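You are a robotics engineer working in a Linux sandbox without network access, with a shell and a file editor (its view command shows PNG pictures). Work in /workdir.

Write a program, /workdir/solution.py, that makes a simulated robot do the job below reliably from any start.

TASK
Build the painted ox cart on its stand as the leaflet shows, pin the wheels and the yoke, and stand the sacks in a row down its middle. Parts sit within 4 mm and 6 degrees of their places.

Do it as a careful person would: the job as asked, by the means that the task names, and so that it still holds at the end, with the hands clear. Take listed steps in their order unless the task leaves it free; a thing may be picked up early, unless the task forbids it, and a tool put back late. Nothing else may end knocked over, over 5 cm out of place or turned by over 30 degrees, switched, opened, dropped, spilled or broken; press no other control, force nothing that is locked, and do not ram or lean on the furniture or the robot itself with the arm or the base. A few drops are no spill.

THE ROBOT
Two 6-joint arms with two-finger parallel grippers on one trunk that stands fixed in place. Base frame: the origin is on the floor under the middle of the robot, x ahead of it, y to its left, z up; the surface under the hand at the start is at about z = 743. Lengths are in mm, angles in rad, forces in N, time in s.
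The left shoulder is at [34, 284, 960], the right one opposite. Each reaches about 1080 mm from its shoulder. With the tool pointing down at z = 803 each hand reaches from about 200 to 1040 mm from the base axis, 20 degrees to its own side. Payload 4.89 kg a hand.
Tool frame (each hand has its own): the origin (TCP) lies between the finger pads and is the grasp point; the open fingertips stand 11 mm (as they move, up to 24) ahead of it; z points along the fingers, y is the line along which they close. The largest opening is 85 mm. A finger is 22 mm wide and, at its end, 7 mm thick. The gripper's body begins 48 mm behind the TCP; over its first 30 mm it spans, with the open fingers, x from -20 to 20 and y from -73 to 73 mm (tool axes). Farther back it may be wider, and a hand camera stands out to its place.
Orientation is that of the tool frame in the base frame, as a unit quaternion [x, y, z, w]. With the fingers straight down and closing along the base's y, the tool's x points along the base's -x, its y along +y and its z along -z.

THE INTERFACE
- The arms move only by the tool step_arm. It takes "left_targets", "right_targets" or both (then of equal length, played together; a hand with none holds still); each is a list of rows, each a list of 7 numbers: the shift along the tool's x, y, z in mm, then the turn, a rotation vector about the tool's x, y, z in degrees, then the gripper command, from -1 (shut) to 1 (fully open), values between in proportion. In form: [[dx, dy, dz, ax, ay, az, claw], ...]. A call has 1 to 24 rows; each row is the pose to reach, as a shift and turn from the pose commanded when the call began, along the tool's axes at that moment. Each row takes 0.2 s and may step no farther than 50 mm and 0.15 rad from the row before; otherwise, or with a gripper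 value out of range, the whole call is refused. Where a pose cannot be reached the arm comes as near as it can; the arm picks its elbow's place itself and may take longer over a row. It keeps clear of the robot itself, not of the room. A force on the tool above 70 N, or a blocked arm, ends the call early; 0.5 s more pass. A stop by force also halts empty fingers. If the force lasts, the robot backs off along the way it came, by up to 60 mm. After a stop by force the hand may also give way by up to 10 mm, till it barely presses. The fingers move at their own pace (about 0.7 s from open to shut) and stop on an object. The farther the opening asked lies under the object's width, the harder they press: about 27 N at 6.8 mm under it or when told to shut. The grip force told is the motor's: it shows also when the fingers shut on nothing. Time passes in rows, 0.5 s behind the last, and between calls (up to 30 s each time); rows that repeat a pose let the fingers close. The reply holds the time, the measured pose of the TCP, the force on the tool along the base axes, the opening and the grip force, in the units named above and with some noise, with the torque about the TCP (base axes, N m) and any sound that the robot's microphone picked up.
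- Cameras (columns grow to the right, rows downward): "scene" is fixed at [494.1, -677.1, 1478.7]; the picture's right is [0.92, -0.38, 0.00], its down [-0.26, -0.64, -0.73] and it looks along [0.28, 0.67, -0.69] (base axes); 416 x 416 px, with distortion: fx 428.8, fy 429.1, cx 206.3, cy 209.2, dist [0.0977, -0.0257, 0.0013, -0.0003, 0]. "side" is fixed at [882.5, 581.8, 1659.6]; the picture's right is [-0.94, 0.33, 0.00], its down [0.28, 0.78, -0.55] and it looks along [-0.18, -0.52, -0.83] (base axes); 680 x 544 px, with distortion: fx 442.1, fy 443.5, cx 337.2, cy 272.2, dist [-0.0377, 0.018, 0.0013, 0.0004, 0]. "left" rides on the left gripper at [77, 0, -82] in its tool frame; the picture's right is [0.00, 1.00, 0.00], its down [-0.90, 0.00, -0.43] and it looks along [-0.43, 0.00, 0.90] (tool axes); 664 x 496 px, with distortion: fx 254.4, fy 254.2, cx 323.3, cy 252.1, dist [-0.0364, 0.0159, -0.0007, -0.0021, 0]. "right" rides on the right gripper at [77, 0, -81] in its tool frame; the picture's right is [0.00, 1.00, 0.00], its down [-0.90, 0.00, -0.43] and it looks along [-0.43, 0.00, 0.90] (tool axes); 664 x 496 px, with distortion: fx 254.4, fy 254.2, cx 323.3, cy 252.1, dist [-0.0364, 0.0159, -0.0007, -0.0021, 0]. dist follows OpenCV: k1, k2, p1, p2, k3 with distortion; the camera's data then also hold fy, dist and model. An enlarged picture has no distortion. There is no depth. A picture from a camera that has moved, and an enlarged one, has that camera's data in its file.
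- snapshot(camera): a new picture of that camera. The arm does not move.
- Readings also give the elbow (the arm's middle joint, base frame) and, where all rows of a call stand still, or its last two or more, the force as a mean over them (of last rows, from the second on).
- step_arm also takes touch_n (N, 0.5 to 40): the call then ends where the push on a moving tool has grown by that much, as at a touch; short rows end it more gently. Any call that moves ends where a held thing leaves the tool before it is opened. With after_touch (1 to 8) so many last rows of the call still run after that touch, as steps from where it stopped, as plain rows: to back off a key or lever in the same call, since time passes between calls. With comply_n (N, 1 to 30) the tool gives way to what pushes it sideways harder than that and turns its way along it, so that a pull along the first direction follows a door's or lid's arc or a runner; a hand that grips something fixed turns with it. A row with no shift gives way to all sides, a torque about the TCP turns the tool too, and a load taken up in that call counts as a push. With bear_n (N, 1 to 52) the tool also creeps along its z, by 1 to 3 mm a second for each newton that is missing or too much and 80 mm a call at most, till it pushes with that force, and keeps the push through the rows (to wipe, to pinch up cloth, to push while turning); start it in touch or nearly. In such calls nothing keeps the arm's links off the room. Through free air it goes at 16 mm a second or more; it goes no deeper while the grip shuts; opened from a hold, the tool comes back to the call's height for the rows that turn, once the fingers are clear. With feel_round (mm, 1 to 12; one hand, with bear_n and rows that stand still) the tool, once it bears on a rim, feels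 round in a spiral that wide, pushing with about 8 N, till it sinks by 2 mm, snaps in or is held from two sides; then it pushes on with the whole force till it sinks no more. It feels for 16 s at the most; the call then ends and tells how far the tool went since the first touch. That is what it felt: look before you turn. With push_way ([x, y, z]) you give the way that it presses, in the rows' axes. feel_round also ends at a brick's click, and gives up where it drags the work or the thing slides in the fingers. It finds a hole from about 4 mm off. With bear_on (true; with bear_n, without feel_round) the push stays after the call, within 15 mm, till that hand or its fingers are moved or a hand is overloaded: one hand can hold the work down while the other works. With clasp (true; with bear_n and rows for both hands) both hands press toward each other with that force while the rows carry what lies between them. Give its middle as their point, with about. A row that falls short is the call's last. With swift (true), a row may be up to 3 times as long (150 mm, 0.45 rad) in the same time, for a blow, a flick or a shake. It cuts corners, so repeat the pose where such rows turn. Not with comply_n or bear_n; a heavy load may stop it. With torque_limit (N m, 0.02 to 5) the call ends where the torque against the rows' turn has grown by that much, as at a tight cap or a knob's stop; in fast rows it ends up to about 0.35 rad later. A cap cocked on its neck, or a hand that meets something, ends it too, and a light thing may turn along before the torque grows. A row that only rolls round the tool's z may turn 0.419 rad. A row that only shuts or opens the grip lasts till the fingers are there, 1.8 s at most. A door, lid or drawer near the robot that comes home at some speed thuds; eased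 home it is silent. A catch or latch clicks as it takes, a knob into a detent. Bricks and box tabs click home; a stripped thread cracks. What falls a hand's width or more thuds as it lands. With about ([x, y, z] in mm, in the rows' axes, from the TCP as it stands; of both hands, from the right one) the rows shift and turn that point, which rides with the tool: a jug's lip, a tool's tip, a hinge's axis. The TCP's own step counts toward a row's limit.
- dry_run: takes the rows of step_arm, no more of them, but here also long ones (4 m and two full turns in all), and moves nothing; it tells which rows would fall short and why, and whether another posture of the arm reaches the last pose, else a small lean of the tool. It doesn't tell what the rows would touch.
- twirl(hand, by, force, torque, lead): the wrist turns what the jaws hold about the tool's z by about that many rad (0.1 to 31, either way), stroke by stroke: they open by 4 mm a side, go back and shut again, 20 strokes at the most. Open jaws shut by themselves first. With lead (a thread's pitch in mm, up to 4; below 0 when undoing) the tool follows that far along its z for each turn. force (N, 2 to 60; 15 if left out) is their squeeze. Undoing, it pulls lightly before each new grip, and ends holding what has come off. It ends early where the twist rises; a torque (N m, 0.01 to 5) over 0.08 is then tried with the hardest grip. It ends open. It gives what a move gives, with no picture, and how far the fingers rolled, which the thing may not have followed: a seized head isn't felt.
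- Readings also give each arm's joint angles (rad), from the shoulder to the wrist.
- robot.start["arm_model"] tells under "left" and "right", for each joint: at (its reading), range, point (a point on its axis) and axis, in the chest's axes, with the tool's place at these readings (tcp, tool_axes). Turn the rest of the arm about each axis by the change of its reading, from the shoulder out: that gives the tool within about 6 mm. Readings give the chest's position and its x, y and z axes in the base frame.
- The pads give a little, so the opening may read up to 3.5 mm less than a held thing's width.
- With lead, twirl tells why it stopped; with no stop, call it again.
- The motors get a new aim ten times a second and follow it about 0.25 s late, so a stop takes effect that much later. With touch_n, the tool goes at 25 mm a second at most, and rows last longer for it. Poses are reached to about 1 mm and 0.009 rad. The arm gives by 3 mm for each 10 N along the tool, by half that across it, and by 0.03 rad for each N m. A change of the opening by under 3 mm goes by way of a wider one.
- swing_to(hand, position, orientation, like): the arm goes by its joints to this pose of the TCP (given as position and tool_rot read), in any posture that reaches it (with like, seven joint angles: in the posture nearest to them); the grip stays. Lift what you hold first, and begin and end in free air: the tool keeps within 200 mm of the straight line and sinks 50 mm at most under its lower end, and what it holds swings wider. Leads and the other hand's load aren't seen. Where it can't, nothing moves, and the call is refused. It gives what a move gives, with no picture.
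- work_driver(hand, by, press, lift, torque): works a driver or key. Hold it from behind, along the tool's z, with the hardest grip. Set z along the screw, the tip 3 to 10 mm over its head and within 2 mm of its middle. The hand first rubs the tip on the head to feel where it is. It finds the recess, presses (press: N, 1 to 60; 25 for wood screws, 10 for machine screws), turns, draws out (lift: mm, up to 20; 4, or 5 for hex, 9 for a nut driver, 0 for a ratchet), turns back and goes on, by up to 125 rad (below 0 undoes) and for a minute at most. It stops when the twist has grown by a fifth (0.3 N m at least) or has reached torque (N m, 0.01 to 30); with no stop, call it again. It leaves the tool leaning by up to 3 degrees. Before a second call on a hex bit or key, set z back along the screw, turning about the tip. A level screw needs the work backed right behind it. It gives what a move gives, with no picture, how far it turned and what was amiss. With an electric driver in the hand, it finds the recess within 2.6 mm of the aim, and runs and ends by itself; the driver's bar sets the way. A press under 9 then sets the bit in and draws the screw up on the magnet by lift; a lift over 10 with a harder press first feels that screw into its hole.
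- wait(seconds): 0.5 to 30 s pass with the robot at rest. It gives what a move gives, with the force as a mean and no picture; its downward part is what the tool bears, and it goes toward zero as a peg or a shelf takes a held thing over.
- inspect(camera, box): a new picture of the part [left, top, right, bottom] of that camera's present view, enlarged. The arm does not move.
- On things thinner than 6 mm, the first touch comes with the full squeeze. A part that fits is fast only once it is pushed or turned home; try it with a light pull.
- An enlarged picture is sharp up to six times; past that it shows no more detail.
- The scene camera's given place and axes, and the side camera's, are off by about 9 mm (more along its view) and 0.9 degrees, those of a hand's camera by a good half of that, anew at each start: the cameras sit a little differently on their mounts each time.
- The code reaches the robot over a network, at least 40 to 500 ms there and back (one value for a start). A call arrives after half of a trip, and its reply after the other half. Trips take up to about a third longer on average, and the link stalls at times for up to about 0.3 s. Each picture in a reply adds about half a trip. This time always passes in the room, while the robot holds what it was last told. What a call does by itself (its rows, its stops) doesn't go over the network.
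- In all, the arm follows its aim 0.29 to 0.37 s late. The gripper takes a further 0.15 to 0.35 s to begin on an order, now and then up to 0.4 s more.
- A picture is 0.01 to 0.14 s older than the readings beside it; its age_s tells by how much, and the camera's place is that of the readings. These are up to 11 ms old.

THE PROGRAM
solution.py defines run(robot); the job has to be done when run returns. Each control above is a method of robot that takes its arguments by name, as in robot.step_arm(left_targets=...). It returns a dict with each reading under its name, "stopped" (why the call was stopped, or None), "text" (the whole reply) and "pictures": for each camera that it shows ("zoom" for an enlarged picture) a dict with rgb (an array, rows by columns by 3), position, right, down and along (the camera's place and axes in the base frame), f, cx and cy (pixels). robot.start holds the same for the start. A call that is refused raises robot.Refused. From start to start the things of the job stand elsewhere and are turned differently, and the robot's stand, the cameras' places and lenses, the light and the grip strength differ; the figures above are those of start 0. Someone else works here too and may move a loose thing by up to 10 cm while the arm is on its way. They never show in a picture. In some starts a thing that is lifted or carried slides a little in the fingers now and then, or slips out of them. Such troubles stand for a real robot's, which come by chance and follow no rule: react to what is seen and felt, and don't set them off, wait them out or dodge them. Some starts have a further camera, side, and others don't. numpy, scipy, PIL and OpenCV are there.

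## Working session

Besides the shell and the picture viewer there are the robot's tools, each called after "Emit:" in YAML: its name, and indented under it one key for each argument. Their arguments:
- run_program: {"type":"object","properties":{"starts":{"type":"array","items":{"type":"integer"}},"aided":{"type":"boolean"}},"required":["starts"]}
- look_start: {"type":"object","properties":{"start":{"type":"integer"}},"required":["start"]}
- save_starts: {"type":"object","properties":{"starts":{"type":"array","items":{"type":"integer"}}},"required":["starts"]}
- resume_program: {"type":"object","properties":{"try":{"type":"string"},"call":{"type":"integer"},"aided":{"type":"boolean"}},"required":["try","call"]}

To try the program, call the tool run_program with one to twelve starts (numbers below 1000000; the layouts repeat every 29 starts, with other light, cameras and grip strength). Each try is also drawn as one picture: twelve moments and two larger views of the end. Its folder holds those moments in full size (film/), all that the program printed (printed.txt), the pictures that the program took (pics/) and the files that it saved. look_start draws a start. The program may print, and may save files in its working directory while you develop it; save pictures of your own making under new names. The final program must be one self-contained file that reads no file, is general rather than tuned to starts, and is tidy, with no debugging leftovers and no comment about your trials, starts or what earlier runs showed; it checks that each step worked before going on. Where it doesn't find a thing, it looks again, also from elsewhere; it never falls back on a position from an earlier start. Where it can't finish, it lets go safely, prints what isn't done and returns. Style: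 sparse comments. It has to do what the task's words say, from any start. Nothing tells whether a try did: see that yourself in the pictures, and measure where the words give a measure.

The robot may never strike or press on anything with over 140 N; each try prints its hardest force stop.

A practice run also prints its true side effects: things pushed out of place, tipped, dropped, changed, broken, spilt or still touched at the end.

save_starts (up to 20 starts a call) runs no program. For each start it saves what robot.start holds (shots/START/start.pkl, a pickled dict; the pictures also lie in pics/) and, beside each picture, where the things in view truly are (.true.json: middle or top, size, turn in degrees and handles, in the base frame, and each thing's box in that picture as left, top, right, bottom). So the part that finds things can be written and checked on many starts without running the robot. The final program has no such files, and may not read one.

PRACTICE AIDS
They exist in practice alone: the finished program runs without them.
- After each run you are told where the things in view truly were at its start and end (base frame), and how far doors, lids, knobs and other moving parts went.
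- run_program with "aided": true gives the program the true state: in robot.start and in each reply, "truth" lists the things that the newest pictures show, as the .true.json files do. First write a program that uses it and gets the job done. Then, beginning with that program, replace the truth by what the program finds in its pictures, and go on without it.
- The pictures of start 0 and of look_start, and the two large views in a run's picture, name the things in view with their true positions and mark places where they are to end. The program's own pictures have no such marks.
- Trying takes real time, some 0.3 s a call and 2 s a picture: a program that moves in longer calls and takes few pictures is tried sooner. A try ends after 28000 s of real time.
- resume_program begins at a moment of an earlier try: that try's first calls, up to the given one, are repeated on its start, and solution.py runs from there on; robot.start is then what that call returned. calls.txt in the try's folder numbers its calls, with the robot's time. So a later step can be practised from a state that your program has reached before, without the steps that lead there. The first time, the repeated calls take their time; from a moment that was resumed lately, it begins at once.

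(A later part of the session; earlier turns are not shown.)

```bash
cd /workdir; cat src/h_plan.py
```

```text
# ---------------------------------------------------------------- choosing grasps

BACK, STAGE, HOVER, RISE = 65.0, 30.0, 3.5, 30.0
GAPS = (6.0, 3.5, 2.0)
SET_DOWN, HAND_OVER, AIMLESS = 5.0, 10.0, 45.0
Stance = collections.namedtuple('Stance', 'cost spin gap drop')
Plan = collections.namedtuple('Plan', 'cost arm grasp take direct aside', defaults=[0 * UP])
Meeting = collections.namedtuple('Meeting', 'cost place grasp stance')
Step = collections.namedtuple('Step', 'cost seat meeting')
NO_STANCE = Stance(np.inf, SAME, 0, 0)
NO_PLAN = Plan(np.inf, None, None, NO_STANCE, False)
NO_MEETING = Meeting(np.inf, None, None, NO_STANCE)
NO_STEP = Step(np.inf, None, None)


def way_out(seat):
    """The way in which a part leaves its seat, and how far it goes till it is free."""
    if seat.parent is None:
        return UP, 0.0
    if seat.parent.kind is STAND:
        return seat.at[:3, 2], seat.kind.travel
    return UP, max(0.0, -apply(seat.local, seat.kind.mesh.tris)[..., 2].min())


def approach(T):
    return [T @ shift(z=-d) for d in (0, 12, 30, BACK)]


def passage(arm, room, poses, width, limit):
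    """The cost of tight gaps and awkward postures at these tool poses; endless if over the limit."""
    cost = 0.0
    for T in poses:
        q = arm.joints(T)
        gap = 0 if q is None else room.clearance(arm.balls(q, width, NO_LOAD))
        cost += np.inf if gap < 0.2 else 1 / (gap + 0.5) + strain(q) / 8
        if cost >= limit:
            return np.inf
    return cost


def best_stance(arm, room, hold, width, seat, drops=(0,)):
    """How best to have the tool at hold, in the frame of a part that is at seat, and to get there and away."""
    out, travel = way_out(seat)
    hover = out * (travel + HOVER)
    options = []
    for spin, drop in itertools.product(seat.kind.same, drops):
        T = moved(seat.at, out * drop) @ spin @ hold
        q = arm.joints(T) if T[2, 2] < 0.2 and abs(T[2, 1]) < 0.93 else None
        if q is not None:
            options.append((strain(q) + 4 * abs(T[2, 1]) + drop / 3 + 0.1 * abs(q[5]), spin, drop, T))
    best, fitting = NO_STANCE, 0
    for cost, spin, drop, T in sorted(options, key=by_cost):
        if cost >= best.cost or fitting >= 4:
            break
        way = [moved(T, k * (hover - out * drop)) for k in (0, 0.5, 1)]
        cost += passage(arm, room, way + [arm.raised(way[-1], RISE)], width, best.cost - cost)
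        fitting += np.isfinite(best.cost) and np.isfinite(cost)
        for gap in GAPS:
            total = cost + (GAPS[0] - gap) / 3
            if total < best.cost:
                total += passage(arm, room, approach(T), width + 2 * gap, best.cost - total)
                best = min(best, Stance(total, spin, gap, drop), key=by_cost)
    return best


def hands_gap(giving, giving_span, taking, taking_span):
    """The least gap between two hands while one comes to a part and the other leaves it."""
    a, b = (hand_balls(round(span + 2 * GAPS[0])) for span in (giving_span, taking_span))
    gap = np.inf
    for A, B in [(giving, T) for T in approach(taking)] + [(T, taking) for T in approach(giving)[1:]]:
        gap = min(gap, gap_between(carry(A, a), carry(B, b)))
        if gap < 0:
            break
    return gap


class Planner:
    """Plans the moves of one part while nothing else moves."""

    def __init__(self, cell, part):
        self.cell, self.part, self.kind = cell, part, part.kind
        self.room = cell.room(without=[part])
        self.take, self.put, self.move, self.meeting = map(functools.lru_cache(None), (self.take, self.put, self.move, self.meeting))

    def slides(self, shifts):
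        """Whether the part gets no nearer to anything than it is, when so shifted."""
        skin = carry(self.part.at, np.insert(self.kind.skin[0], 3, 0, axis=1))
        tight = min(self.room.clearance(skin), 0.5) - 1
        return all(self.room.clearance(carry(pose(d), skin)) > tight for d in shifts)

    def covered(self):
        return self.part.parent is None and not self.slides(np.outer(np.arange(5, 61, 8), UP))

    def take(self, arm, grasp, lie):
        stance = NO_STANCE if lie is self.part and self.covered else best_stance(arm, self.room, grasp.T, grasp.span, lie)
        return stance._replace(cost=stance.cost + 4 * self.cell.missed[arm, grasp])

    def put(self, arm, grasp, seat):
        if seat.parent and not grasp.mounts:
            return NO_STANCE
        return best_stance(arm, self.room, grasp.settled, grasp.span, seat, self.kind.drops if seat.parent else (0,))

    def move(self, lie, seat):
        """The best way to take the part from where it lies to a seat in one grasp."""
        best = NO_PLAN
        for grasp, arm in itertools.product(self.kind.grasps, self.cell.arms):
            if grasp.cost < best.cost and grasp.mounts:
                take = self.take(arm, grasp, lie)
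                if grasp.cost + take.cost < best.cost:
                    best = min(best, Plan(grasp.cost + take.cost + self.put(arm, grasp, seat).cost, arm, grasp, take, True), key=by_cost)
        return best

    def places(self):
        """Points on the table with room for the part, the roomiest first."""
        low, high = self.cell.low, self.cell.high
        P = fill([block(low[0] + 60, self.cell.leaflet.at[0, 3] - 160, low[1] + 100, high[1] - 100, TABLE, TABLE)], 20)
        free = depth_in([b for t in self.cell.things if t is not self.part for b in t.blocks()], P + 14 * UP) - self.kind.radius
        edge = np.min([P[:, 0] - low[0], P[:, 1] - low[1], high[1] - P[:, 1]], 0)
        rank = np.where(free > 6, np.minimum(free, 70) - 0.08 * np.abs(P[:, 1]) + 0.4 * np.minimum(edge, 140), -np.inf)
        places = []
        while len(places) < 8 and np.isfinite(rank.max()):
            places.append(P[rank.argmax()])
            rank[np.linalg.norm(P - places[-1], axis=1) < 90] = -np.inf
        return places

    def spots(self):
        """The ways to lay the part on those places."""
        spots = []
        for p, rest, yaw in itertools.product(self.places, self.kind.rests, turns(8)):
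            spots.append(Thing(self.kind, moved(yaw @ rest, p - apply(yaw @ rest, self.kind.mesh.middle) * (1, 1, 0))))
        return spots

    def set_down(self, arm, grasp, seat, limit):
        """The best spot for the held part, from which it can go on to the seat."""
        best = Step(limit, None, None)
        if limit > SET_DOWN + 4:
            spots = sorted(((SET_DOWN + self.put(arm, grasp, spot).cost + self.cell.variety * self.cell.chance.random(), spot)
                            for spot in self.spots), key=by_cost)
            for cost, spot in spots[:24]:
                if cost + 3 < best.cost:
                    best = min(best, Step(cost + min(self.move(spot, seat).cost, AIMLESS), spot, None), key=by_cost)
        return best

    def meeting_place(self, giver, giving, taking, spans):
        """The best (cost, pose) of the part in the air for the two tool poses in its frame."""
        a, b = giving[:3, 2], taking[:3, 2]
        y = unit(b - a) * giver.side
        z = unit(np.cross(np.cross(y, -a - b + 0.01 * giving[:3, 0]), y))
        frame = inv(pose((giving + taking)[:3, 3] / 2, np.c_[np.cross(y, z), y, z]))
        arms, options = (giver, self.cell.other(giver)), []
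        for pitch, yaw, roll in itertools.product((0, -40, -80, 40, 90, -130, 180), (0, 35, -35), (0, 25, -25)):
            for k, (p, height) in enumerate(itertools.product(self.places[:3], (170, 260))):
                place = pose(p + height * UP) @ turn('z', yaw) @ turn('x', roll) @ turn('y', pitch) @ frame
                qs = [arm.joints(place @ T) for arm, T in zip(arms, (giving, taking))]
                if all(q is not None for q in qs):
                    options.append((sum(map(strain, qs)) + 0.15 * k + (abs(pitch) + abs(yaw) + abs(roll)) / 100, place, qs))
        for cost, place, qs in sorted(options, key=by_cost)[:25]:
            balls = [arm.balls(q, span, NO_LOAD) for arm, q, span in zip(arms, qs, spans)]
            q = arms[1].joints(place @ taking @ shift(z=-BACK - STAGE))
            if q is None or gap_between(padded(arms[1].balls(q, spans[1] + 12)), padded(giver.balls(qs[0], spans[0], NO_LOAD))) < 22:
                continue
            if min(gap_between(padded(a)[:Arm.LINK_BALLS], padded(b)) for a, b in (balls, balls[::-1])) > 24:
                tight = sum(passage(arm, self.room, approach(place @ T), span, 1) for arm, T, span in zip(arms, (giving, taking), spans))
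                if np.isfinite(tight) and min(map(self.room.clearance, balls)) > 20:
                    return cost + tight, place
        return np.inf, None

    def meeting(self, giver, given, grasp):
        """How the other hand can take the part over with this grasp."""
        options = []
        for spin in self.kind.same[::3 if self.kind.round else 1]:
            taking = spin @ grasp.T
            if angle(given.settled[:3, 2], taking[:3, 2]) > 55:
                gap = hands_gap(given.settled, given.span, taking, grasp.span)
                if gap > 4:
                    options.append((12 / min(gap, 20), spin, taking))
        for tight, spin, taking in sorted(options, key=by_cost)[:2]:
            cost, place = self.meeting_place(giver, given.settled, taking, (given.span, grasp.span))
            if place is not None:
                return Meeting(tight + cost, place, grasp, Stance(0, spin, GAPS[0], 0))
        return NO_MEETING

    def onward(self, arm, grasp, seat, limit=np.inf, passes=2, mount=True):
        """The best next step with the held part: into the seat, onto the table or into the other hand."""
        best = Step(limit, None, None)
        if mount:
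            best = min(best, Step(grasp.cost + 2 * self.put(arm, grasp, seat).cost, seat, None), key=by_cost)
        best = min(best, self.set_down(arm, grasp, seat, best.cost), key=by_cost)
        taker = self.cell.other(arm)
        for left, other in itertools.product(range(passes), self.kind.grasps):
            cost = HAND_OVER + other.cost
            if other.mounts and cost + left * HAND_OVER + 3 < best.cost:
                cost += 2 * self.put(taker, other, seat).cost + other.cost if left == 0 else 0
                meeting = self.meeting(arm, grasp, other) if cost < best.cost else NO_MEETING
                cost += meeting.cost
                if left and cost < best.cost:
                    cost += self.onward(taker, other, seat, best.cost - cost, left).cost
                best = min(best, Step(cost, None, meeting), key=by_cost)
        return best if best.cost < limit else NO_STEP

    def detour(self, seat, limit):
        """The best first grasp for a way to the seat on which the part is grasped anew."""
        takes = sorted(((grasp.cost + self.take(arm, grasp, self.part).cost + self.cell.variety * self.cell.chance.random(), arm, grasp)
                        for grasp, arm in itertools.product(self.kind.grasps, self.cell.arms)), key=by_cost)
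        best = NO_PLAN._replace(cost=limit)
        for passes, (cost, arm, grasp) in itertools.product((0, 1, 2), takes[:14]):
            if cost + passes * (HAND_OVER + 5) < best.cost:
                step = self.onward(arm, grasp, seat, best.cost - cost, passes, mount=False)
                best = min(best, Plan(cost + step.cost, arm, grasp, self.take(arm, grasp, self.part), False), key=by_cost)
        return best

    def pinches(self):
        """Grasps (cost, grasp, gap) drawn at random all over the part, for which the hand has room."""
        kind, at, chance = self.kind, self.part.at, self.cell.chance
        room = [b for b in self.cell.blocks(without=[self.part]) if depth_in([b], self.part.centre[None])[0] < 200 + kind.radius]
        drawn = collections.defaultdict(list)
        for _ in range(9000):
            (frame, width), spin = (each[chance.integers(len(each))] for each in (kind.waists, kind.same))
            tilt, depth, across = chance.uniform((-180, 2, -9), (180, 13, 9))
            grasp, gap = Grasp(spin @ frame, tilt, width, depth, across), chance.choice((1.5, 3, 5))
            T = at @ grasp.T
            if T[2, 2] < 0 and abs(T[2, 1]) < 0.93:
                grasp.cost = 8 + 2 * abs(T[2, 1]) + 6 / depth + 2 / gap + np.linalg.norm(T[:3, 3] - self.part.centre) / 40
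                grasp.mounts = False
                drawn[round(width + 2 * gap)].append((grasp, gap, T))
        options = []
        for opening, group in drawn.items():
            for balls, blocks in itertools.product((hand_balls(opening)[::7], hand_balls(opening)), (room, self.part.blocks())):
                poses = np.reshape([T for *_, T in group], (-1, 4, 4))
                P = balls[:, :3] @ poses[:, :3, :3].swapaxes(1, 2) + poses[:, None, :3, 3]
                gaps = depth_in(blocks, P.reshape(-1, 3)).reshape(-1, len(balls)) - balls[:, 3]
                group = list(itertools.compress(group, gaps.min(1) > 0.3))
            options += [(grasp.cost, grasp, gap) for grasp, gap, _ in group]
        return sorted(options, key=by_cost)

    def way_aside(self, arm, grip, width):
        """How far the hand has to draw the part aside before it can lift it, or None."""
        back = unit(-grip[:3, 2] * (1, 1, 0))
        for far, side in [(0, 0), *itertools.product((30, 60, 100, 140), (0, 35, -35, 70, -70))]:
            way = far * turn('z', side)[:3, :3] @ back
            shifts = [*(np.linspace(0, way, far // 10 + 1) + HOVER * UP), *(way + np.outer(np.arange(10, 61, 10), UP))]
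            if self.slides(shifts) and np.isfinite(passage(arm, self.room, [moved(grip, d) for d in shifts], width, 20)):
                return way
        return None

    def rescue(self):
        """A rough grasp on a part that lies awkwardly, good enough to bring it into the open."""
        options = []
        for (cost, grasp, gap), arm in itertools.product(self.pinches()[:150], self.cell.arms):
            cost += passage(arm, self.room, approach(self.part.at @ grasp.T), grasp.width + 2 * gap, 5)
            options.append(Plan(cost, arm, grasp, Stance(0, SAME, gap, 0), False))
        for plan in sorted((plan for plan in options if np.isfinite(plan.cost)), key=by_cost)[:25]:
            way = self.way_aside(plan.arm, self.part.at @ plan.grasp.T, plan.grasp.width)
            if way is not None:
                return plan._replace(aside=way)
        return NO_PLAN

    def touches(self):
        """Poses (cost, arm, pose) in which the shut fingertips rest on top of the part."""
        blocks, tips = self.part.blocks(), hand_balls(0)
        P = self.cell.chance.permutation(fill(blocks, 8, 5))[:14]
        for _ in range(60):
            P = P + 1.5 * UP * (depth_in(blocks, P) < 0)[:, None]
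        options = []
        for p, (tilt, azimuths), roll in itertools.product(P, ((0, 1), (30, 8), (55, 8), (70, 8)), turns(4)):
            for yaw, arm in itertools.product(turns(azimuths), self.cell.arms):
                T = pose(p) @ yaw @ turn('y', 180 - tilt) @ roll @ shift(z=-finger_reach(0))
                T = moved(T, (p[2] - lowest(carry(T, tips))) * UP)
                cost = passage(arm, self.room, [T] + approach(moved(T, 8 * UP))[2:], 0, 1.0)
                if np.isfinite(cost) and Room(blocks).clearance(carry(moved(T, 8 * UP), tips)) > 2:
                    options.append((cost + tilt / 60 + np.linalg.norm(p - self.part.centre) / 40, arm, T))
        return sorted(options, key=by_cost)

    def dragging(self):
        """The arm, its pose and the way to draw the part into the open, or None."""
        skin = apply(self.part.at, self.kind.skin[0])
        walls = [b for b in self.cell.blocks(without=[self.part]) if fill([b], 1e4)[:, 2].max() > skin[:, 2].min() + 4]
        ways = []
        for yaw, far in itertools.product(turns(24), (30, 60, 100, 150, 210)):
            way = far * yaw[:3, 0]
            end = self.part.centre + way
            on_table = np.all((end > self.cell.low + 60)[:2] & (end < self.cell.high - 60)[:2])
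            if on_table and self.slides(np.linspace(0, way, far // 8 + 1)[1:]):
                free = min(depth_in(walls, skin + way).min(), 30) + self.room.clearance(chain(end + 70 * UP, end + 170 * UP, 50, 20)) / 2
                ways.append((0.05 * far + 0.2 * max(np.hypot(*end[:2]) - 820, 0) - free + 2 * self.cell.variety * self.cell.chance.random(), way))
        for (_, way), (_, arm, T) in itertools.product(sorted(ways, key=by_cost)[:20], self.touches()[:60]):
            poses = [moved(T, d) for d in np.linspace(way, 0, int(np.linalg.norm(way) / 20) + 1)] + approach(moved(T, way + 8 * UP))[2:]
            if np.isfinite(passage(arm, self.room, poses, 0, 0.4 * len(poses))):
                return arm, T, way
        return None


def share_out(planners, seats):
    """The planner of that part for the first seat which leaves the easiest parts for the other seats."""
    cost = lambda order: sum(min(planner.move(planner.part, seat).cost, 40 - k) for k, (planner, seat) in enumerate(zip(order, seats)))
    return min(itertools.permutations(planners, min(len(planners), len(seats))), key=cost)[0]
```

```bash
cd /workdir; cat src/i_build.py
```

```text
# ---------------------------------------------------------------- handling the parts

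IN_HAND = (3, 2, 3, 1.2, 5, 1.2)
IN_SLOT = (0.7, 0.7, 0.2, 1, 1, 2)
ON_TABLE = (4, 4, 0.3, 0.5, 0.5, 6)
IN_SEAT = (0.3, 0.3, 0.1, 0.4, 0.4, 1.5)
LEANING = (2, 2, 0.7, 1.5, 1.5, 3)
ANY_WAY = (3, 3, 3, 4, 4, 4)
SEEN = 0.42


def spun_like(kind, T, model):
    """T, turned as the kind allows to be most like the model."""
    if not kind.round:
        return min((T @ S for S in kind.same), key=lambda option: apart(option, model)[1])
    R = T[:3, :3].T @ model[:3, :3]
    return T @ turn('z', np.degrees(np.arctan2(R[1, 0] - R[0, 1], R[0, 0] + R[1, 1])))


def spins(part):
    """The part's pose, and those that differ from it by a stake's grooves alone."""
    return [part.local @ spin for spin in turns(4 if part.kind is STAKE else 1)]


def bounds(thing):
    return apply(thing.at, thing.kind.corners)


def lies_flat(part):
    return any(angle(part.at[2, :3], rest[2, :3]) < 4 for rest in part.kind.rests) or part.kind.round and abs(part.at[2, 2]) < 0.07


def pad_middle(arm):
    return (finger_reach(arm.grasp.width) - 8) * UP


def mouths(seat):
    """Where the part's feet enter its seat."""
    out, travel = way_out(seat)
    return apply(seat.at, seat.kind.feet) + out * travel


def rims(seat):
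    ring = np.c_[circle(12, 6), np.full(6, 2.0)] @ seat.at[:3, :3].T
    return (mouths(seat)[:, None] + ring).reshape(-1, 3)


class Hands(Cell):
    """Takes parts and puts them into their seats."""

    def __init__(self, robot):
        super().__init__(robot)
        self.doubts = []

    def seat_of(self, part):
        """The seat in which the part sits, if any."""
        for seat in self.seats:
            if seat.kind is part.kind and part.parent is self.stand:
                off, turned = part.kind.apart(part.at, seat.at)
                if off < 3.2 and turned < (12 if part.kind is PIN else 5):
                    return seat
        return None

    def doubt(self, thing, why):
        if thing not in self.doubts:
            self.doubts.append(thing)
        return Mishap(why)

    def best_fit(self, part, starts, measure, favour=0.04):
        """Measures the part from each of these poses on, and leaves it as it fits best; the first is favoured."""
        tried = []
        for part.local in starts:
            tried.append((measure(), part.local))
        note('  fits', [t[0] for t in tried]) if len(tried) > 1 else 0  #dev
        support, part.local = tried[np.argmax([support + favour * (k == 0) for k, (support, _) in enumerate(tried)])]
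        return support

    def sight(self, arm, part):
        """Measures a part that lies before the open hand."""
        views, holder = [self.look(arm, bounds(part), 25)], part.parent
        before, start = part.at, part.local
        if holder:
            self.fit(views, [holder, *self.riders(holder)], [holder.play((3, 3, 0.01, 0.01, 0.01, 1))], (6, 3, 1.5))
        spread = SLIDING if part is self.stand else IN_SLOT if holder else ON_TABLE if lies_flat(part) else LEANING
        measure = lambda: self.fit(views, [part], [part.play(spread)], FINE[1:] if holder else (6, *FINE))[0]
        support = self.best_fit(part, spins(part), measure)
        if holder and support < 0.7:
            foot = pose(apply(start, part.kind.centre) * (1, 1, 0) - way_out(part)[1] * UP)
            leans = [foot @ turn(axis, lean) @ inv(foot) @ start for axis in 'xy' for lean in (3, -3)]
            support = self.best_fit(part, [start, *leans], measure)
        note('sight', part.kind.name, support, untwist(inv(before) @ part.at))  #dev
        if support < SEEN - 0.035 * self.variety:
            part.local = start
            raise self.doubt(part, f'the {part.kind.name} is not where it was')
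        if part.kind.apart(before, part.at)[1] > 25:
            raise self.doubt(part, f'the {part.kind.name} is turned another way')

    def find_in_hand(self, arm, views, watchers):
        """Measures how the held part lies in the fingers, between which it may have slid or turned."""
        part, pads = arm.held, pose(pad_middle(arm))
        slid = itertools.product(((0, 0), (0, 8), (8, 0), (-8, 0)), (0, 15, -15, 35, -35))
        starts = [pads @ shift(x, 0, z) @ turn('y', a) @ inv(pads) @ arm.hold for (x, z), a in slid]
        starts += [shift(y=y) @ arm.hold for y in (-2.5, 2.5)]
        twins = [arm.hold @ twin for twin in part.kind.twins]
        tried = []
        for part.local in starts + [T for T in twins if depth_in(part.kind.blocks, apply(inv(T), pads[None, :3, 3]))[0] < 5]:
            unknowns = [part.play(IN_HAND, apply(inv(part.local), pads[:3, 3]))] + [each.play() for each in watchers[1:]]
            support, = self.fit(views, [part], unknowns, (7, *FINE))
            tried.append((support + 0.08 * (not tried) - 0.1 * (len(tried) >= len(starts)), part.local))
            if tried[0][0] > 0.76:
                break
        support, local = max(tried, key=by_cost)
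        note('in hand', len(tried), support, untwist(local @ arm.grasp.settled))  #dev
        part.local = spun_like(part.kind, local, arm.hold) if support > SEEN else arm.hold
        return support > SEEN

    def keep_hold(self, arm):
        """Takes the measured lie of the held part as the one to go by, if it has slid; true if so."""
        slid = np.any(np.array(arm.held.kind.apart(arm.hold, arm.held.local)) > (2.5, 4))
        if slid:
            arm.hold = arm.held.local
        return slid

    def come_to(self, part, arm, grasp, stance):
        """Brings the open hand before a part that lies, and gives the pose in which to grip it."""
        seat = part.at @ stance.spin
        grip = seat @ grasp.T
        self.make_way(arm, [grip, grip @ shift(z=-BACK), arm.raised(grip, 60)])
        arm.opening = min(grasp.span + 2 * stance.gap, OPEN)
        self.go(arm, grip @ shift(z=-BACK))
        self.sight(arm, part)
        return spun_like(part.kind, part.at, seat) @ grasp.T

    def seize(self, part, arm, grasp, grip):
        """Closes the open hand on a part."""
        opening = arm.opening
        try:
            arm.line(grip @ shift(z=-48))
            if arm.run([grip @ shift(z=-d) for d in (42, 36, 30, 24, 18, 13, 9, 6, 4, 2, 1, 0)], comply_n=30, touch_n=5):
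                note('touch on the way in', untwist(inv(grip) @ arm.at), arm.force)  #dev
                if apart(arm.at, grip)[0] > 3:
                    raise self.doubt(part, f'the hand met something on its way to the {part.kind.name}')
                arm.line(moved(arm.at, 1.5 * UP))
            arm.grip(0)
            note('grip', arm.width, untwist(inv(grip) @ arm.at), arm.force)  #dev
            if not max(grasp.width - (5 if grasp.mounts else 10), 1.5) < arm.width < grasp.span + 2.5:
                raise self.doubt(part, f'the grip on the {part.kind.name} is wrong')
        except Mishap:
            self.missed[arm, grasp] += 1
            self.release(arm, opening)
            raise

    def release(self, arm, opening):
        arm.grip(min(opening, OPEN))
        arm.line(arm.at @ shift(z=-BACK))

    def pick(self, part, plan):
        arm, grasp = plan.arm, plan.grasp
        grip = self.come_to(part, arm, grasp, plan.take)
        self.seize(part, arm, grasp, grip)
        out, travel = way_out(part)
        hover = moved(arm.at, out * (travel + HOVER))
        way = [hover, moved(hover, plan.aside)] if plan.aside.any() else [hover]
        lie, low = (part.local, part.parent), lowest(carry(part.at, part.kind.balls))
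        arm.take_up(part, grasp, grip)
        sag = max(low - lowest(carry(part.at, part.kind.balls)), 0)
        if any(arm.line(T, 5, touch_n=15) for T in way) or arm.line(arm.raised(way[-1], RISE + sag), touch_n=15):
            (part.local, part.parent), arm.held = lie, None
            self.missed[arm, grasp] += 1
            arm.line(grip, 5, touch_n=5)
            self.release(arm, grasp.span + 2 * plan.take.gap)
            raise self.doubt(part, f'the {part.kind.name} is stuck')

    def drag(self, part, arm, touch, way):
        """Draws a part along its support, with the shut fingertips pressed on it."""
        above = moved(touch, 8 * UP)
        self.make_way(arm, [touch, moved(touch, way), above @ shift(z=-BACK)])
        arm.opening = 0
        self.go(arm, above @ shift(z=-BACK))
        self.doubts.append(part)
        try:
            if not arm.line(above, 5, touch_n=4) and arm.line(moved(touch, -6 * UP), 1.5, touch_n=2):
                start = arm.at
                for d in np.linspace(0, way, int(np.linalg.norm(way) / 25) + 2)[1:]:
                    if (start - arm.at)[2, 3] < 5:
                        arm.line(moved(start, d + (arm.at - start)[2, 3] * UP), 4, bear_n=4, push_way=[float(k) for k in -start[2, :3]])
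                note('drag', way, (arm.at - start)[:3, 3], arm.force)  #dev
                part.hand_to(None)
                part.local = moved(part.local, (arm.at - start)[:3, 3] * (1, 1, 0))
        finally:
            arm.line(moved(arm.at, (above - arm.at)[2, 3] * UP))
            self.release(arm, 0)

    def hand_over(self, giver, meeting):
        """Passes the held part to the other hand."""
        part, taker, grasp = giver.held, self.other(giver), meeting.grasp
        goal = meeting.place @ inv(part.local)
        self.make_way(giver, [goal])
        self.go(giver, goal)
        taker.opening = min(grasp.span + 2 * GAPS[0], OPEN)
        before = part.at @ meeting.stance.spin @ grasp.T @ shift(z=-BACK)
        self.go(taker, before @ shift(z=-STAGE))
        taker.line(before, touch_n=5)
        if not self.find_in_hand(giver, [self.look(arm, bounds(part), 25) for arm in (giver, taker)], [giver, taker]):
            raise Mishap(f'the {part.kind.name} is not seen in the hand')
        self.keep_hold(giver)
        grip = part.at @ meeting.stance.spin @ grasp.T
        if hands_gap(giver.at, giver.grasp.span, grip, grasp.span) < 2.5 or any(taker.joints(T) is None for T in approach(grip)):
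            raise Mishap(f'the {part.kind.name} has turned in the hand')
        self.seize(part, taker, grasp, grip)
        giver.held = None
        taker.take_up(part, grasp, grip)
        self.release(giver, giver.grasp.span + 2 * GAPS[0])
        self.park(giver)

    def guides(self, seat):
        """The parts on the cart that take the feet of the part for this seat, with their own seats."""
        return [(t, self.seat_of(t)) for t in self.riders(seat.parent)
                if self.seat_of(t) and depth_in(t.blocks(), mouths(seat)).min() < 1]

    def walls(self, seat):
        """The parts that hide the cart's bed round this seat, and so have to tell where the cart is."""
        return [t for t in self.riders(seat.parent) if seat.kind is SACK and t.kind in (STAKE, GATE, SIDE)]

    def gauge(self, arm, seat, watchers, reaches=FINE):
        """Measures the held part against its seat, in the pictures of these arms."""
        part, stand = arm.held, self.stand
        P = np.concatenate([bounds(part), rims(seat)])
        guides, walls = [guide for guide, _ in self.guides(seat)], self.walls(seat)
        views = [self.look(each, P, 55 if walls else 14) for each in watchers]
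        before = {thing: thing.local for thing in [stand, *guides]}

        def measure():
            for thing, local in before.items():
                thing.local = local
            unknowns = [part.play(IN_HAND, apply(inv(part.local), pad_middle(arm))), stand.play(SLIDING, apply(inv(stand.at), P.mean(0)))]
            unknowns += [each.play() for each in watchers] + [guide.play(IN_SEAT, np.zeros(3)) for guide in guides]
            return self.fit(views, [part, stand, *guides, *walls], unknowns, reaches)

        part.local = arm.hold
        support = measure()
        if support[0] < 0.68 and len(views) > 1:
            self.find_in_hand(arm, views, watchers)
            support = measure()
        part.local = spun_like(part.kind, part.local, arm.hold)
        note('gauge', len(views), support, 'in hand', untwist(part.local @ arm.grasp.T), 'holder', untwist(inv(before[stand]) @ stand.local)[[0, 1, 5]])  #dev
        if np.mean(sorted(support[1:])[-3:]) < SEEN:
            stand.local, part.local = before[stand], arm.hold
            raise self.doubt(stand, 'the stand is not where it was')
        if support[0] < SEEN:
            part.local = arm.hold
            raise Mishap(f'the {part.kind.name} is not seen in the hand')
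        return self.keep_hold(arm)

    def entry(self, seat):
        """The seat's pose, shifted as its guides are."""
        P, local = mouths(seat), []
        for guide, place in self.guides(seat):
            p = P[depth_in(guide.blocks(), P).argmin()]
            q = apply(guide.at @ inv(spun_like(guide.kind, place.at, guide.at)), p)
            local.append(apply(inv(seat.at), [p, q]))
        if not local:
            return seat.at
        p, q = np.array(local).swapaxes(0, 1)
        slope = np.diff(q[:, 1] - p[:, 1])[0] / np.diff(p[:, 0])[0] if len(p) == 2 else 0
        return seat.at @ shift(*(q - p).mean(0)[:2]) @ turn('z', np.degrees(slope))

    def hold_stance(self, arm, seat):
        stance = Planner(self, arm.held).put(arm, arm.present_grasp(), seat)
        if not np.isfinite(stance.cost):
            raise Mishap(f'the {seat.kind.name} cannot be put there as it is held')
        return stance

    def watch(self, arm, seat, path):
        """Brings the other arm to where it sees what this one's own camera can't tell."""
        P = rims(seat)
        eyes = [(path[1] @ NOMINAL_MOUNT)[:3, 3]]
        if len(seat.kind.feet) > 1:
            eyes = [P.mean(0) + 200 * seat.at[:3, k] for k in (0, 0, 2)]
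        watcher = self.view_from([self.other(arm)], P, without=[arm.held], beside=path, across=eyes)
        return [watcher] if watcher else []

    def lay(self, arm, spot):
        """Sets the held part down on the table, by feel."""
        part, stance = arm.held, self.hold_stance(arm, spot)
        goal = spot.at @ stance.spin @ inv(part.local)
        above = arm.raised(goal, RISE + part.kind.radius / 2)
        self.make_way(arm, [above, goal, goal @ shift(z=-BACK)])
        self.go(arm, above)
        if not arm.line(moved(goal, 10 * UP), 5, touch_n=4):
            arm.line(moved(goal, -3 * UP), 2, touch_n=4)
        self.let_loose(arm, arm.grasp.span + 2 * stance.gap)
        part.local = spot.at @ stance.spin

    def let_loose(self, arm, opening):
        part, arm.held = arm.held, None
        part.hand_to(None)
        self.doubts.append(part)
        self.release(arm, opening)

    def mount(self, arm, seat):
        """Slides the held part into its seat and lets go."""
        part = arm.held
        out, travel = way_out(seat)
        aim = lambda height, probe=SAME: moved(self.entry(seat), out * height) @ probe @ stance.spin @ inv(part.local)
        for _ in range(3):
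            stance = self.hold_stance(arm, seat)
            path = [arm.raised(aim(travel + HOVER), RISE), aim(travel + HOVER), aim(0), aim(0) @ shift(z=-BACK)]
            self.make_way(arm, path)
            self.go(arm, path[0])
            watchers = [arm] + self.watch(arm, seat, path)
            if not self.gauge(arm, seat, watchers, (7, *FINE)):
                break
        try:
            self.insert(arm, seat, aim, stance.drop, watchers)
        except Mishap:
            if arm.width > 2:
                height = (arm.at - aim(0))[:3, 3] @ out
                arm.line(moved(arm.at, out * max(travel + HOVER - height, 0)))
                arm.line(arm.raised(arm.at, RISE))
            raise
        arm.held = None
        part.local, part.parent = seat.local @ stance.spin, self.stand
        self.release(arm, arm.grasp.span + 2 * stance.gap)
        self.confirm(part, seat, watchers)

    def insert(self, arm, seat, aim, drop, watchers):
        part = arm.held
        out, travel = way_out(seat)
        lever, end, push = np.ptp(part.kind.feet[:, 0]), drop or -1.2, 8 if part.kind is WHEEL else 4
        left = lambda: (arm.at - aim(0))[:3, 3] @ out
        if arm.line(aim(travel + HOVER), 5, touch_n=5):
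            raise Mishap(f'the {part.kind.name} met something on its way')
        for attempt in range(9):
            if attempt in (0, 1, 5):
                self.gauge(arm, seat, watchers)
            x, a, b = self.chance.normal(size=3) * (0.25 + 0.06 * attempt) * (attempt > 0)
            probe = shift(x, (a + b) / 2) @ turn('z', np.degrees((a - b) / lever)) if lever > 30 else shift(x, a)
            hover = aim(travel + HOVER, probe)
            arm.line(hover, 3)
            arm.settle(hover, apply(part.local, part.kind.feet.mean(0)))
            start = arm.at
            off = untwist(inv(hover @ part.local) @ start @ part.local)  #dev
            slow = np.arange(travel + HOVER - 1, max(travel - 5, end), -1.0)
            heights = [*slow, *np.linspace(slow[-1], end, int((slow[-1] - end) / 4) + 2)[1:]]
            touched = arm.run([moved(start, out * (h - travel - HOVER)) for h in heights], comply_n=30, touch_n=push)
            note('insert', attempt, 'off', off, 'short', left(), touched, 'then', untwist(inv(aim(left()) @ part.local) @ part.at), arm.force)  #dev
            for _ in range(2):
                if left() > drop + 1.5 and (not touched or left() < travel - 6):
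                    touched = arm.line(moved(arm.at, out * (end - left())), 2, touch_n=min(push, 7), comply_n=2 if touched else 30)
                    note('push', left(), touched, arm.force)  #dev
            if left() < drop + 1.5:
                return
            arm.line(moved(arm.at, out * (travel + HOVER - left())), 5)
        self.doubts += [guide for guide, _ in self.guides(seat)]
        raise Mishap(f'the {part.kind.name} does not go in')

    def confirm(self, part, seat, watchers):
        """Looks whether the part has stayed where it was put."""
        stand, walls = self.stand, self.walls(seat)
        views = [self.look(each, bounds(part), 55 if walls else 22) for each in watchers]
        unknowns = [part.play(ANY_WAY), stand.play(SLIDING, apply(inv(stand.at), part.centre))]
        support = self.fit(views, [part, stand, *walls], unknowns + [each.play() for each in watchers])
        if part.kind is STAKE:
            self.best_fit(part, spins(part), lambda: self.fit(views, [part], [part.play(IN_SEAT)], FINE[1:])[0], 0.1)
        part.local = spun_like(part.kind, part.local, seat.local)
        note('confirm', support, untwist(inv(spun_like(part.kind, seat.local, part.local)) @ part.local))  #dev
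        if min(support[0], max(support[1:])) < SEEN or not self.seat_of(part):
            raise self.doubt(part, f'the {part.kind.name} does not sit right')
```

```bash
cd /workdir; cat src/j_run.py
```

```text
# ---------------------------------------------------------------- the job

class Builder(Hands):

    def __init__(self, robot):
        super().__init__(robot)
        self.steps, self.sweeps, self.in_vain, self.drawn = [], 1, 0, np.zeros(3)

    def loose(self, kind):
        return [t for t in self.things if t.kind is kind and not self.seat_of(t)]

    def open_seats(self, seats):
        taken = [self.seat_of(t) for t in self.things]
        return [seat for seat in seats if seat not in taken]

    def next_seat(self):
        return next(iter(self.open_seats(self.seats)), None)

    def views_round(self, centre, reach, earlier=()):
        """Three pictures of the flat tops round a point, mainly of what the earlier ones don't show twice."""
        low, high = np.maximum(centre - reach, self.low), np.minimum(centre + reach, self.high)
        P = fill([block(low[0], high[0], low[1], high[1], TABLE, TABLE)], reach / 7)
        P = np.array([(*p[:2], level + 6) for p in P for level in self.levels(p)])
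        P = P[depth_in(self.blocks(), P) > 0]
        solids = [(t.kind.mesh, t.at) for t in self.things]
        hidden = sum((view.sees(P, solids) for view in earlier), np.zeros(len(P))) < 2
        return self.views_of(P[hidden] if hidden.any() else P, 3, 30, ranges=(300, 380), steep=35 if earlier else 50)

    def next_sweep(self):
        self.sweeps += 1
        return self.sweep(self.sweeps)

    def locate(self, holder, views):
        """Finds the stand or a rack in the pictures, where it was or pushed aside; true if it is there."""
        group, start = [holder, *self.riders(holder)], holder.local

        def measure():
            self.fit(views, group, [holder.play((8, 8, 0.01, 0.01, 0.01, 3))], COARSE[1:])
            support = self.fit(views, group, [holder.play(SLIDING)], (4, 2, 1.5))
            note('locate', holder.kind.name, support, untwist(inv(start) @ holder.local)[[0, 1, 5]])  #dev
            return (support[0] + max(support)) / 2

        support = measure()
        if support < 0.8:
            members = [(t.kind, t.local) for t in group[:0:-1]] + [(holder.kind, SAME)]
            everything, self.things = self.things, [t for t in self.things if t not in group]
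            found = self.find_large(views, members, Evidence(views, self.things).pushed(members[-7:], start))
            self.things = everything
            if found:
                support = self.best_fit(holder, [holder.local, found[0].local], measure)
        if support < 0.64:
            holder.local = start
        return support >= 0.64

    def refind_holder(self, holder):
        """Finds the stand or a rack anew, with what it bears."""
        middle, views = apply(holder.at, holder.kind.mesh.middle), []
        for reach in (180, 260, 180):
            views += self.views_round(middle, reach, views)
            if self.locate(holder, views):
                return
        raise self.doubt(holder, f'the {holder.kind.name} is not found')

    def lodge(self, part):
        """Enters a part that was found, with the stand or a rack if it sticks in a seat or slot."""
        self.things.append(part)
        for home in self.homes(part.kind):
            out, travel = way_out(home)
            off = part.centre - home.centre
            if np.linalg.norm(np.cross(off, out)) < 8 and -4 < off @ out < travel and angle(part.at[:3, 2], home.at[:3, 2]) < 15:
                part.hand_to(home.parent)

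    def look_closely(self, guess):
        """Finds a part at or near the pose of guess, or gives None."""
        kind, views, reach = guess.kind, [], 30 + guess.kind.radius / 3
        for count in (2, 1):
            views = self.views_of(bounds(guess), count, 35, earlier=views)
            found = self.search(kind, views, guess.centre - reach, guess.centre + reach, guess=guess)
            note('close', kind.name, len(views), [(t.centre, t.at[:3, 2], kind.apart(t.at, guess.at)) for t in found])  #dev
            if found and np.all(np.array(kind.apart(found[0].at, guess.at)) < (6, 12)):
                break
        return found[0] if found else None

    def look_for(self, kind, centre):
        """Looks for a part round a point, and then all over the table."""
        centre, views, checked = np.clip(centre, self.low, self.high), [], []
        for reach in (180, 240, np.inf):
            views += self.views_round(centre, reach, views) if np.isfinite(reach) else self.next_sweep()
            margin = np.array([reach + 40, reach + 40, np.inf])
            low, high = np.maximum(self.low - (20, 20, 0), centre - margin), np.minimum(self.high + (60, 20, 160), centre + margin)
            for guess in self.search(kind, views, low, high, 2, 0.25):
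                if all(np.linalg.norm(guess.centre - p) > 15 for p in checked):
                    checked.append(guess.centre)
                    found = self.look_closely(guess)
                    if found:
                        return found
        self.in_vain += 1
        return None

    def examine(self, part):
        """Makes sure where a part is."""
        if part.parent is not None:
            self.refind_holder(part.parent)
            views, start = self.views_of(bounds(part), 2, 22, [part]), part.local
            support = self.best_fit(part, spins(part), lambda: self.fit(views, [part], [part.play(ANY_WAY)], (6, *FINE))[0])
            note('examine', part.kind.name, support, untwist(inv(start) @ part.local))  #dev
            if support > SEEN + 0.1:
                part.hand_to(None)
                self.things.remove(part)
                return self.lodge(part)
            part.local = start
        self.things.remove(part)
        found = self.look_closely(part) or self.look_for(part.kind, part.centre)
        note('looked for', part.kind.name, found and (found.centre, found.at[:3, 2], found.centre - part.centre))  #dev
        if found:
            self.lodge(found)

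    def find_fallen(self, arm):
        """Looks for what has slipped out of the hand, and whether it has upset anything on the cart."""
        part, arm.held = arm.held, None
        self.things.remove(part)
        arm.grip(40)
        centre = part.centre
        found = self.look_for(part.kind, centre)
        note('fallen', part.kind.name, centre, found and (found.centre, found.at[:3, 2], found.at[:3, 0]))  #dev
        if found:
            self.lodge(found)
        if depth_in(self.stand.blocks()[:2], (centre * (1, 1, 0) + self.stand.centre * UP)[None])[0] < part.kind.radius + 20:
            self.review()

    def clear_doubts(self):
        for arm in self.arms:
            if arm.held:
                arm.grip(0)
                if arm.width < 2:
                    self.find_fallen(arm)
            if arm.hindered:
                arm.hindered = False
                self.park(self.other(arm))
            if arm.bumped:
                arm.bumped = False
                self.doubts += [t for t in self.things if t.kind in (STAND, RACK)]
            if arm.held and self.doubts and self.doubts != [arm.held]:
                self.park(arm)
        while self.doubts:
            thing = self.doubts.pop()
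            if thing.kind in (STAND, RACK):
                self.refind_holder(thing)
            elif thing in self.things and thing.parent not in self.arms:
                self.examine(thing)

    def slide_stand(self, way):
        """Draws the stand along the table by its tongue."""
        stand, room = self.stand, self.room()
        ends = [Thing(STAND, moved(stand.at, d)) for d in (0 * way, way)]
        options = []
        for arm, grasp in itertools.product(self.arms, STAND.grasps):
            here = best_stance(arm, room, grasp.T, grasp.span, ends[0])
            there = best_stance(arm, self.room(without=[stand, *self.riders(stand)]), grasp.T, grasp.span, ends[1])
            options.append((grasp.cost + here.cost + there.cost, arm, grasp, here))
        cost, arm, grasp, stance = min(options, key=by_cost)
        if not np.isfinite(cost):
            raise Mishap('the stand cannot be taken hold of')
        self.seize(stand, arm, grasp, self.come_to(stand, arm, grasp, stance))
        start = arm.at
        try:
            arm.line(moved(start, way), 2, touch_n=25)
            note('slid', untwist(inv(start) @ arm.at), arm.force)  #dev
        finally:
            gone = (arm.at - start)[:3, 3] * (1, 1, 0)
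            stand.local, self.drawn = moved(stand.local, gone), self.drawn + gone
            self.doubts.append(stand)
            self.release(arm, grasp.span + 2 * stance.gap)

    def way_nearer(self, parts, seat, cost):
        """The least shift of the stand that makes the seat easy to reach, or None."""
        stand, home = self.stand, self.stand.local
        others = [b for t in self.things if stand not in (t, t.parent) for b in t.blocks()]
        plate = fill(stand.blocks()[2:3], 7)
        tight = min(depth_in(others, plate).min() - 0.5, 5)
        best = (cost - 1.5, None)
        for far, side in itertools.product((15, 25, 35, 44, 60, 80), (0, 25, -25)):
            way = -far * turn('z', side)[:3, 0]
            if all(depth_in(others, plate + k * way).min() > tight for k in (0.25, 0.5, 0.75, 1)):
                stand.local = moved(home, way)
                cost = min(Planner(self, part).move(part, seat).cost for part in parts)
                best = min(best, (cost + far / 25 + 3 * (far > 45), way), key=by_cost)
        stand.local = home
        return best[1]

    def let_go(self, arm):
        """Lowers the held part onto a free place by feel, however it lies in the hand."""
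        for p, yaw in itertools.product(Planner(self, arm.held).places, (0, 90, -90)):
            stops = self.way_to(arm, tool_down(p + 200 * UP, yaw))
            if stops:
                arm.follow(stops)
                arm.line(moved(arm.at, -175 * UP), 5, touch_n=4)
                return self.let_loose(arm, arm.width + 25)
        raise Mishap(f'there is no place to set the {arm.held.kind.name} down')

    def carry_on(self, arm, seat):
        """Does the next thing with a held part; after repeated troubles it is grasped anew."""
        arm.troubles += 1
        step = NO_STEP
        if arm.held.kind is seat.kind and arm.troubles < 5:
            step = Planner(self, arm.held).onward(arm, arm.present_grasp(), seat, mount=arm.troubles < 3)
        note('onward', arm.name, arm.troubles, step.cost, step.seat and step.seat.centre, step.meeting and step.meeting.place[:3, 3])  #dev
        if step.meeting:
            self.hand_over(arm, step.meeting)
        elif step.seat is seat:
            self.mount(arm, seat)
        elif step.seat:
            self.lay(arm, step.seat)
        else:
            self.let_go(arm)

    def fetch(self, seat):
        """Picks up a part for the seat, and mounts it if that can be done in one grasp."""
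        kind, parts = seat.kind, self.loose(seat.kind)
        if not parts:
            found = self.look_for(kind, self.stand.centre)
            if found is None:
                raise Mishap(f'no {kind.name} is found')
            return self.lodge(found)
        seats = [seat] + [other for other in self.open_seats(self.seats) if other.kind is kind and other is not seat]
        planners = [Planner(self, part) for part in parts]
        planner = share_out(planners, seats)
        plan = planner.move(planner.part, seat)
        if kind in (GATE, SIDE) and plan.cost > 5 and planner.part.parent and not self.drawn.any():
            way = self.way_nearer(parts, seat, plan.cost)
            note('draw nearer', plan.cost, way)  #dev
            if way is not None:
                return self.slide_stand(way)
        if plan.cost > 13:
            for other in [planner] + planners:
                detour = other.detour(seat, 2 * plan.cost)
                if detour.arm:
                    planner, plan = other, detour
                    break
        part = planner.part
        awkward = sum(self.missed.values()) > 2 and part.parent is None
        if plan.arm is None and not awkward:
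            plan = planner.rescue()
        if plan.arm is None or awkward:
            self.missed.clear()
            dragging = planner.dragging()
            if dragging is None:
                raise self.doubt(part, f'no way is found to bring a {kind.name} to its place')
            return self.drag(part, *dragging)
        note('==', kind.name, plan.arm.name, plan.cost, plan.direct, part.centre, '->', seat.centre, 'z', (part.at @ plan.take.spin @ plan.grasp.T)[:3, 2], plan.take.gap, kind.grasps.index(plan.grasp) if plan.grasp in kind.grasps else plan.aside)  #dev
        self.pick(part, plan)
        if plan.direct:
            plan.arm.troubles += 1
            self.mount(plan.arm, seat)

    def fill(self, seat):
        """Works at the seat till it is filled or an earlier one turns out to be open; false if it gives up."""
        fails = self.in_vain = 0
        self.missed.clear()
        for _ in range(26):
            self.variety = min(1.5 * fails, 4)
            try:
                self.clear_doubts()
                if self.next_seat() is not seat or fails > 10 or self.in_vain > 2:
                    break
                holder = next((arm for arm in self.arms if arm.held), None)
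                self.carry_on(holder, seat) if holder else self.fetch(seat)
            except Mishap as mishap:
                print(f'Trying again: {mishap}.')
                note('mishap')  #dev
                fails += 1
        return self.next_seat() is not seat

    def review(self):
        """Looks the cart over from all sides, and doubts what doesn't seem to sit right."""
        if not self.riders(self.stand):
            return
        P = np.concatenate([bounds(t) for t in self.riders(self.stand)])
        views = self.views_of(P, 4, 10, self.riders(self.stand), (280, 350))
        self.fit(views, [self.stand], [self.stand.play(SLIDING)], (4, 2, 1))
        for part in self.riders(self.stand):
            start = part.local
            support, = self.fit(views, [part], [part.play((1.5, 1.5, 1.5, 2, 2, 2))], (3, 1.5, 1))
            note('review', part.kind.name, support, untwist(inv(start) @ part.local))  #dev
            if support < SEEN or not self.seat_of(part):
                self.doubts.append(part)
            part.local = start

    def build(self):
        self.survey()
        if self.unseen:
            raise Mishap('the stand, the racks, the leaflet or the table are not found')
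        note('survey', [(t.kind.name, t.centre) for t in self.things if t.parent is None])  #dev
        for name, kind, places in leaflet_steps():
            seats = sorted((Thing(kind, T, self.stand) for T in places), key=lambda seat: -seat.centre[0])
            self.steps += [(name, seat) for seat in seats]
        self.seats = [seat for _, seat in self.steps]
        self.doubts = self.loose(PIN)
        for _ in range(len(self.seats) + 12):
            seat = self.next_seat()
            if seat is None or not self.fill(seat):
                return
            if np.linalg.norm(self.drawn) > 46 and seat.kind is SIDE:
                self.slide_stand(-self.drawn)
            if self.next_seat() is None:
                self.review()
                self.clear_doubts()

    def finish(self):
        for arm in self.arms:
            try:
                if arm.held and arm.width > 2:
                    self.let_go(arm)
            except Mishap as mishap:
                print(f'Trouble: {mishap}.')
        for arm in self.arms + self.arms[:1]:
            self.park(arm)


def run(robot):
    builder = Builder(robot)
    try:
        builder.build()
    except (Mishap, robot.Refused) as trouble:
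        print(f'Stopped: {trouble}.')
    builder.finish()
    undone = [name for name, seat in builder.steps if builder.open_seats([seat])]
    if undone or not builder.steps:
        print('Not done:', ', '.join(undone) or 'the whole cart')
    else:
        print('The cart is built, pinned and loaded.')
```

```bash
cd /workdir; ps aux | grep python | head; cat states.py; cat mock.py; ls runs/017_start*/states.pkl
```

```text
agent     6138  0.0  0.0   4320  2648 ?        S    22:23   0:00 grep python
"""states.py RUNDIRS: replay, dump the state at each gauge -> RUN/states.pkl ; restore(g,R,state) rebuilds a Builder"""
from dev import *; import cv2
def dump(B,n,arm,seat,watchers,reaches):
    ref=lambda p:None if p is None else ('a',B.arms.index(p)) if p in B.arms else ('t',B.things.index(p))
    return dict(n=n,things=[(t.kind.name,t.local,ref(t.parent)) for t in B.things],seats=[(s.kind.name,s.local) for s in B.seats],seat=B.seats.index(seat),arm=B.arms.index(arm),watchers=[B.arms.index(a) for a in watchers],reaches=reaches,
      arms=[dict(sensed=a.sensed,width=a.width,opening=a.opening,bias=a.bias,hold=a.hold,held=ref(a.held),cam=dict(a.camera.__dict__),grasp=a.grasp and dict(a.grasp.__dict__)) for a in B.arms])
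def restore(g,L,S):
    class R:
        start=L[0][2];n=S['n']
        def inspect(s,**kw):
            s.n+=1;r=dict(L[s.n][2]);r['pictures']={k:dict(p,rgb=cv2.imdecode(p['rgb'],1)) for k,p in r['pictures'].items()};return r
    st=dict(R.start);st['pictures']={k:dict(p,rgb=np.zeros((496,664,3))) for k,p in st['pictures'].items()};R.start=st
    B=g['Builder'](R());K={k.name:k for k in g.values() if isinstance(k,g['Kind'])};B.unseen=[]
    B.things=[g['Thing'](K[n],T) for n,T,_ in S['things']];get=lambda r:r and (B.arms if r[0]=='a' else B.things)[r[1]]
    for t,(_,_,r) in zip(B.things,S['things']): t.parent=get(r)
    B.stand=B.things[0];B.seats=[g['Thing'](K[n],T,B.stand) for n,T in S['seats']]
    for a,d in zip(B.arms,S['arms']):
        a.sensed,a.width,a.opening,a.bias,a.hold,a.held=d['sensed'],d['width'],d['opening'],d['bias'],d['hold'],get(d['held']);a.camera.__dict__.update(d['cam'])
        if d['grasp']: a.grasp=g['Grasp'].__new__(g['Grasp']);a.grasp.__dict__.update(d['grasp'])
    return B,B.arms[S['arm']],B.seats[S['seat']],[B.arms[k] for k in S['watchers']]
if __name__=='__main__':
  for D in sys.argv[1:]:
    code=open(D+'/solution.py').read();code=code[:code.index('import pickle as _pk')];g={'__name__':'sol'};exec(compile(code,'sol','exec'),g)
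    R=Replay(D);out=[];g['note']=g['print']=lambda *a:None;g0=g['Hands'].gauge
    def gauge(self,arm,seat,watchers,reaches=g['FINE']):
        if seat.kind.name=='sack': raise Replay.End('sacks')
        out.append(dump(self,R.n,arm,seat,watchers,reaches));return g0(self,arm,seat,watchers,reaches)
    g['Hands'].gauge=gauge;t0=time.time()
    try: g['run'](R)
    except Replay.End as e: print(D,e,R.n,len(out),int(time.time()-t0),flush=True)
    pickle.dump(out,open(D+'/states.pkl','wb'));del R
"""kinematic mock: no pictures, perfect perception; exercises planning and control flow"""
from dev import *; load()
g=globals();VERB=os.environ.get('V')
def note(*a):
    if VERB or a[0] in('draw nearer','onward'): print('   ',*[np.round(x,1) if isinstance(x,(float,np.ndarray)) else x for x in a])
class Robot:
    class Refused(Exception): pass
    def __init__(s,n):
        s.start=pickle.load(open(f'shots/{n}/start.pkl','rb'));s.r={k:v for k,v in s.start.items() if k!='pictures'};s.t=0;s.w={};s.calls=0;s.pics=0
    def step_arm(s,**kw):
        h='left' if 'left_targets' in kw else 'right';rows=kw[h+'_targets'];T0=pose(s.r[h+'_position'],Rotation.from_quat(s.r[h+'_tool_rot']).as_matrix());prev=T0
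        assert 1<=len(rows)<=24
        for r in rows:
            T=T0@twist(r[:6]);d,a=apart(prev,T);prev=T
            if d>50 or a>8.59: raise s.Refused(f'row {d} {a}')
            s.t+=max(.2,d/25 if 'touch_n' in kw else 0)
            arm=B.arms[h=='right']
            if arm.joints(T,.06) is None: print('   unreachable row',h,T[:3,3],T[:3,2])
        s.t+=1;s.calls+=1;s.r[h+'_position']=T[:3,3];s.r[h+'_tool_rot']=Rotation.from_matrix(T[:3,:3]).as_quat();w=(rows[-1][6]+1)*42.5
        s.r[h+'_width']=w if w>0 else s.w[h]
        return dict(s.r)
    def wait(s,seconds): return dict(s.r)
class V:
    def __init__(s,arm): s.pose=arm.at@NOMINAL_MOUNT
def look(self,arm,P=None,margin=0): self.robot.pics+=1;self.robot.t+=.5;return V(arm)
def survey(self):
    self.sweep();self.things=truth_things(g,N);self.stand=self.things[0];self.unseen=[]
    if N in LF: [t for t in self.things if t.kind is LEAFLET][0].local=shift(*LF[N][:2],743)@turn('z',LF[N][2])
    for _ in range(2):
        self.things.append(Thing(SACK,pose(Planner(self,Thing(SACK)).places[-1])))
LF={0:(994,48,2),1:(1007,8,2),2:(1011,-108,1),3:(968,56,5),5:(953,-43,3),7:(1015,76,1),11:(998,112,5),12:(1004,-81,-1),20:(1014,-44,-2),21:(1016,-3,-1),18:(1015,0,0),26:(1015,0,0)}
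Cell.look=look;Cell.survey=survey;Cell.fit=lambda self,views,things,*a:[.8]*len(things)
_ex=Builder.examine
def examine(self,part):
    self.search=lambda kind,*a,**k:[Thing(kind,kind.squared(part.at))];_ex(self,part)
Builder.examine=examine
_sz=Hands.seize
def seize(self,part,arm,grasp,st): self.robot.w[arm.name]=grasp.width;self.robot.n=getattr(self.robot,'n',0)+1;_sz(self,part,arm,grasp,st)
Hands.seize=seize
_in=Builder.__init__
def init(self,r): global B;B=self;_in(self,r)
Builder.__init__=init
if __name__=='__main__':
  for N in map(int,sys.argv[1:]):
    R=Robot(N);t0=time.time();print(N,end=' ');run(R);print(f'   robot {R.t:.0f}s calls {R.calls} pics {R.pics} picks {R.n} cpu {time.time()-t0:.0f}s',flush=True)
runs/017_start26/states.pkl
```

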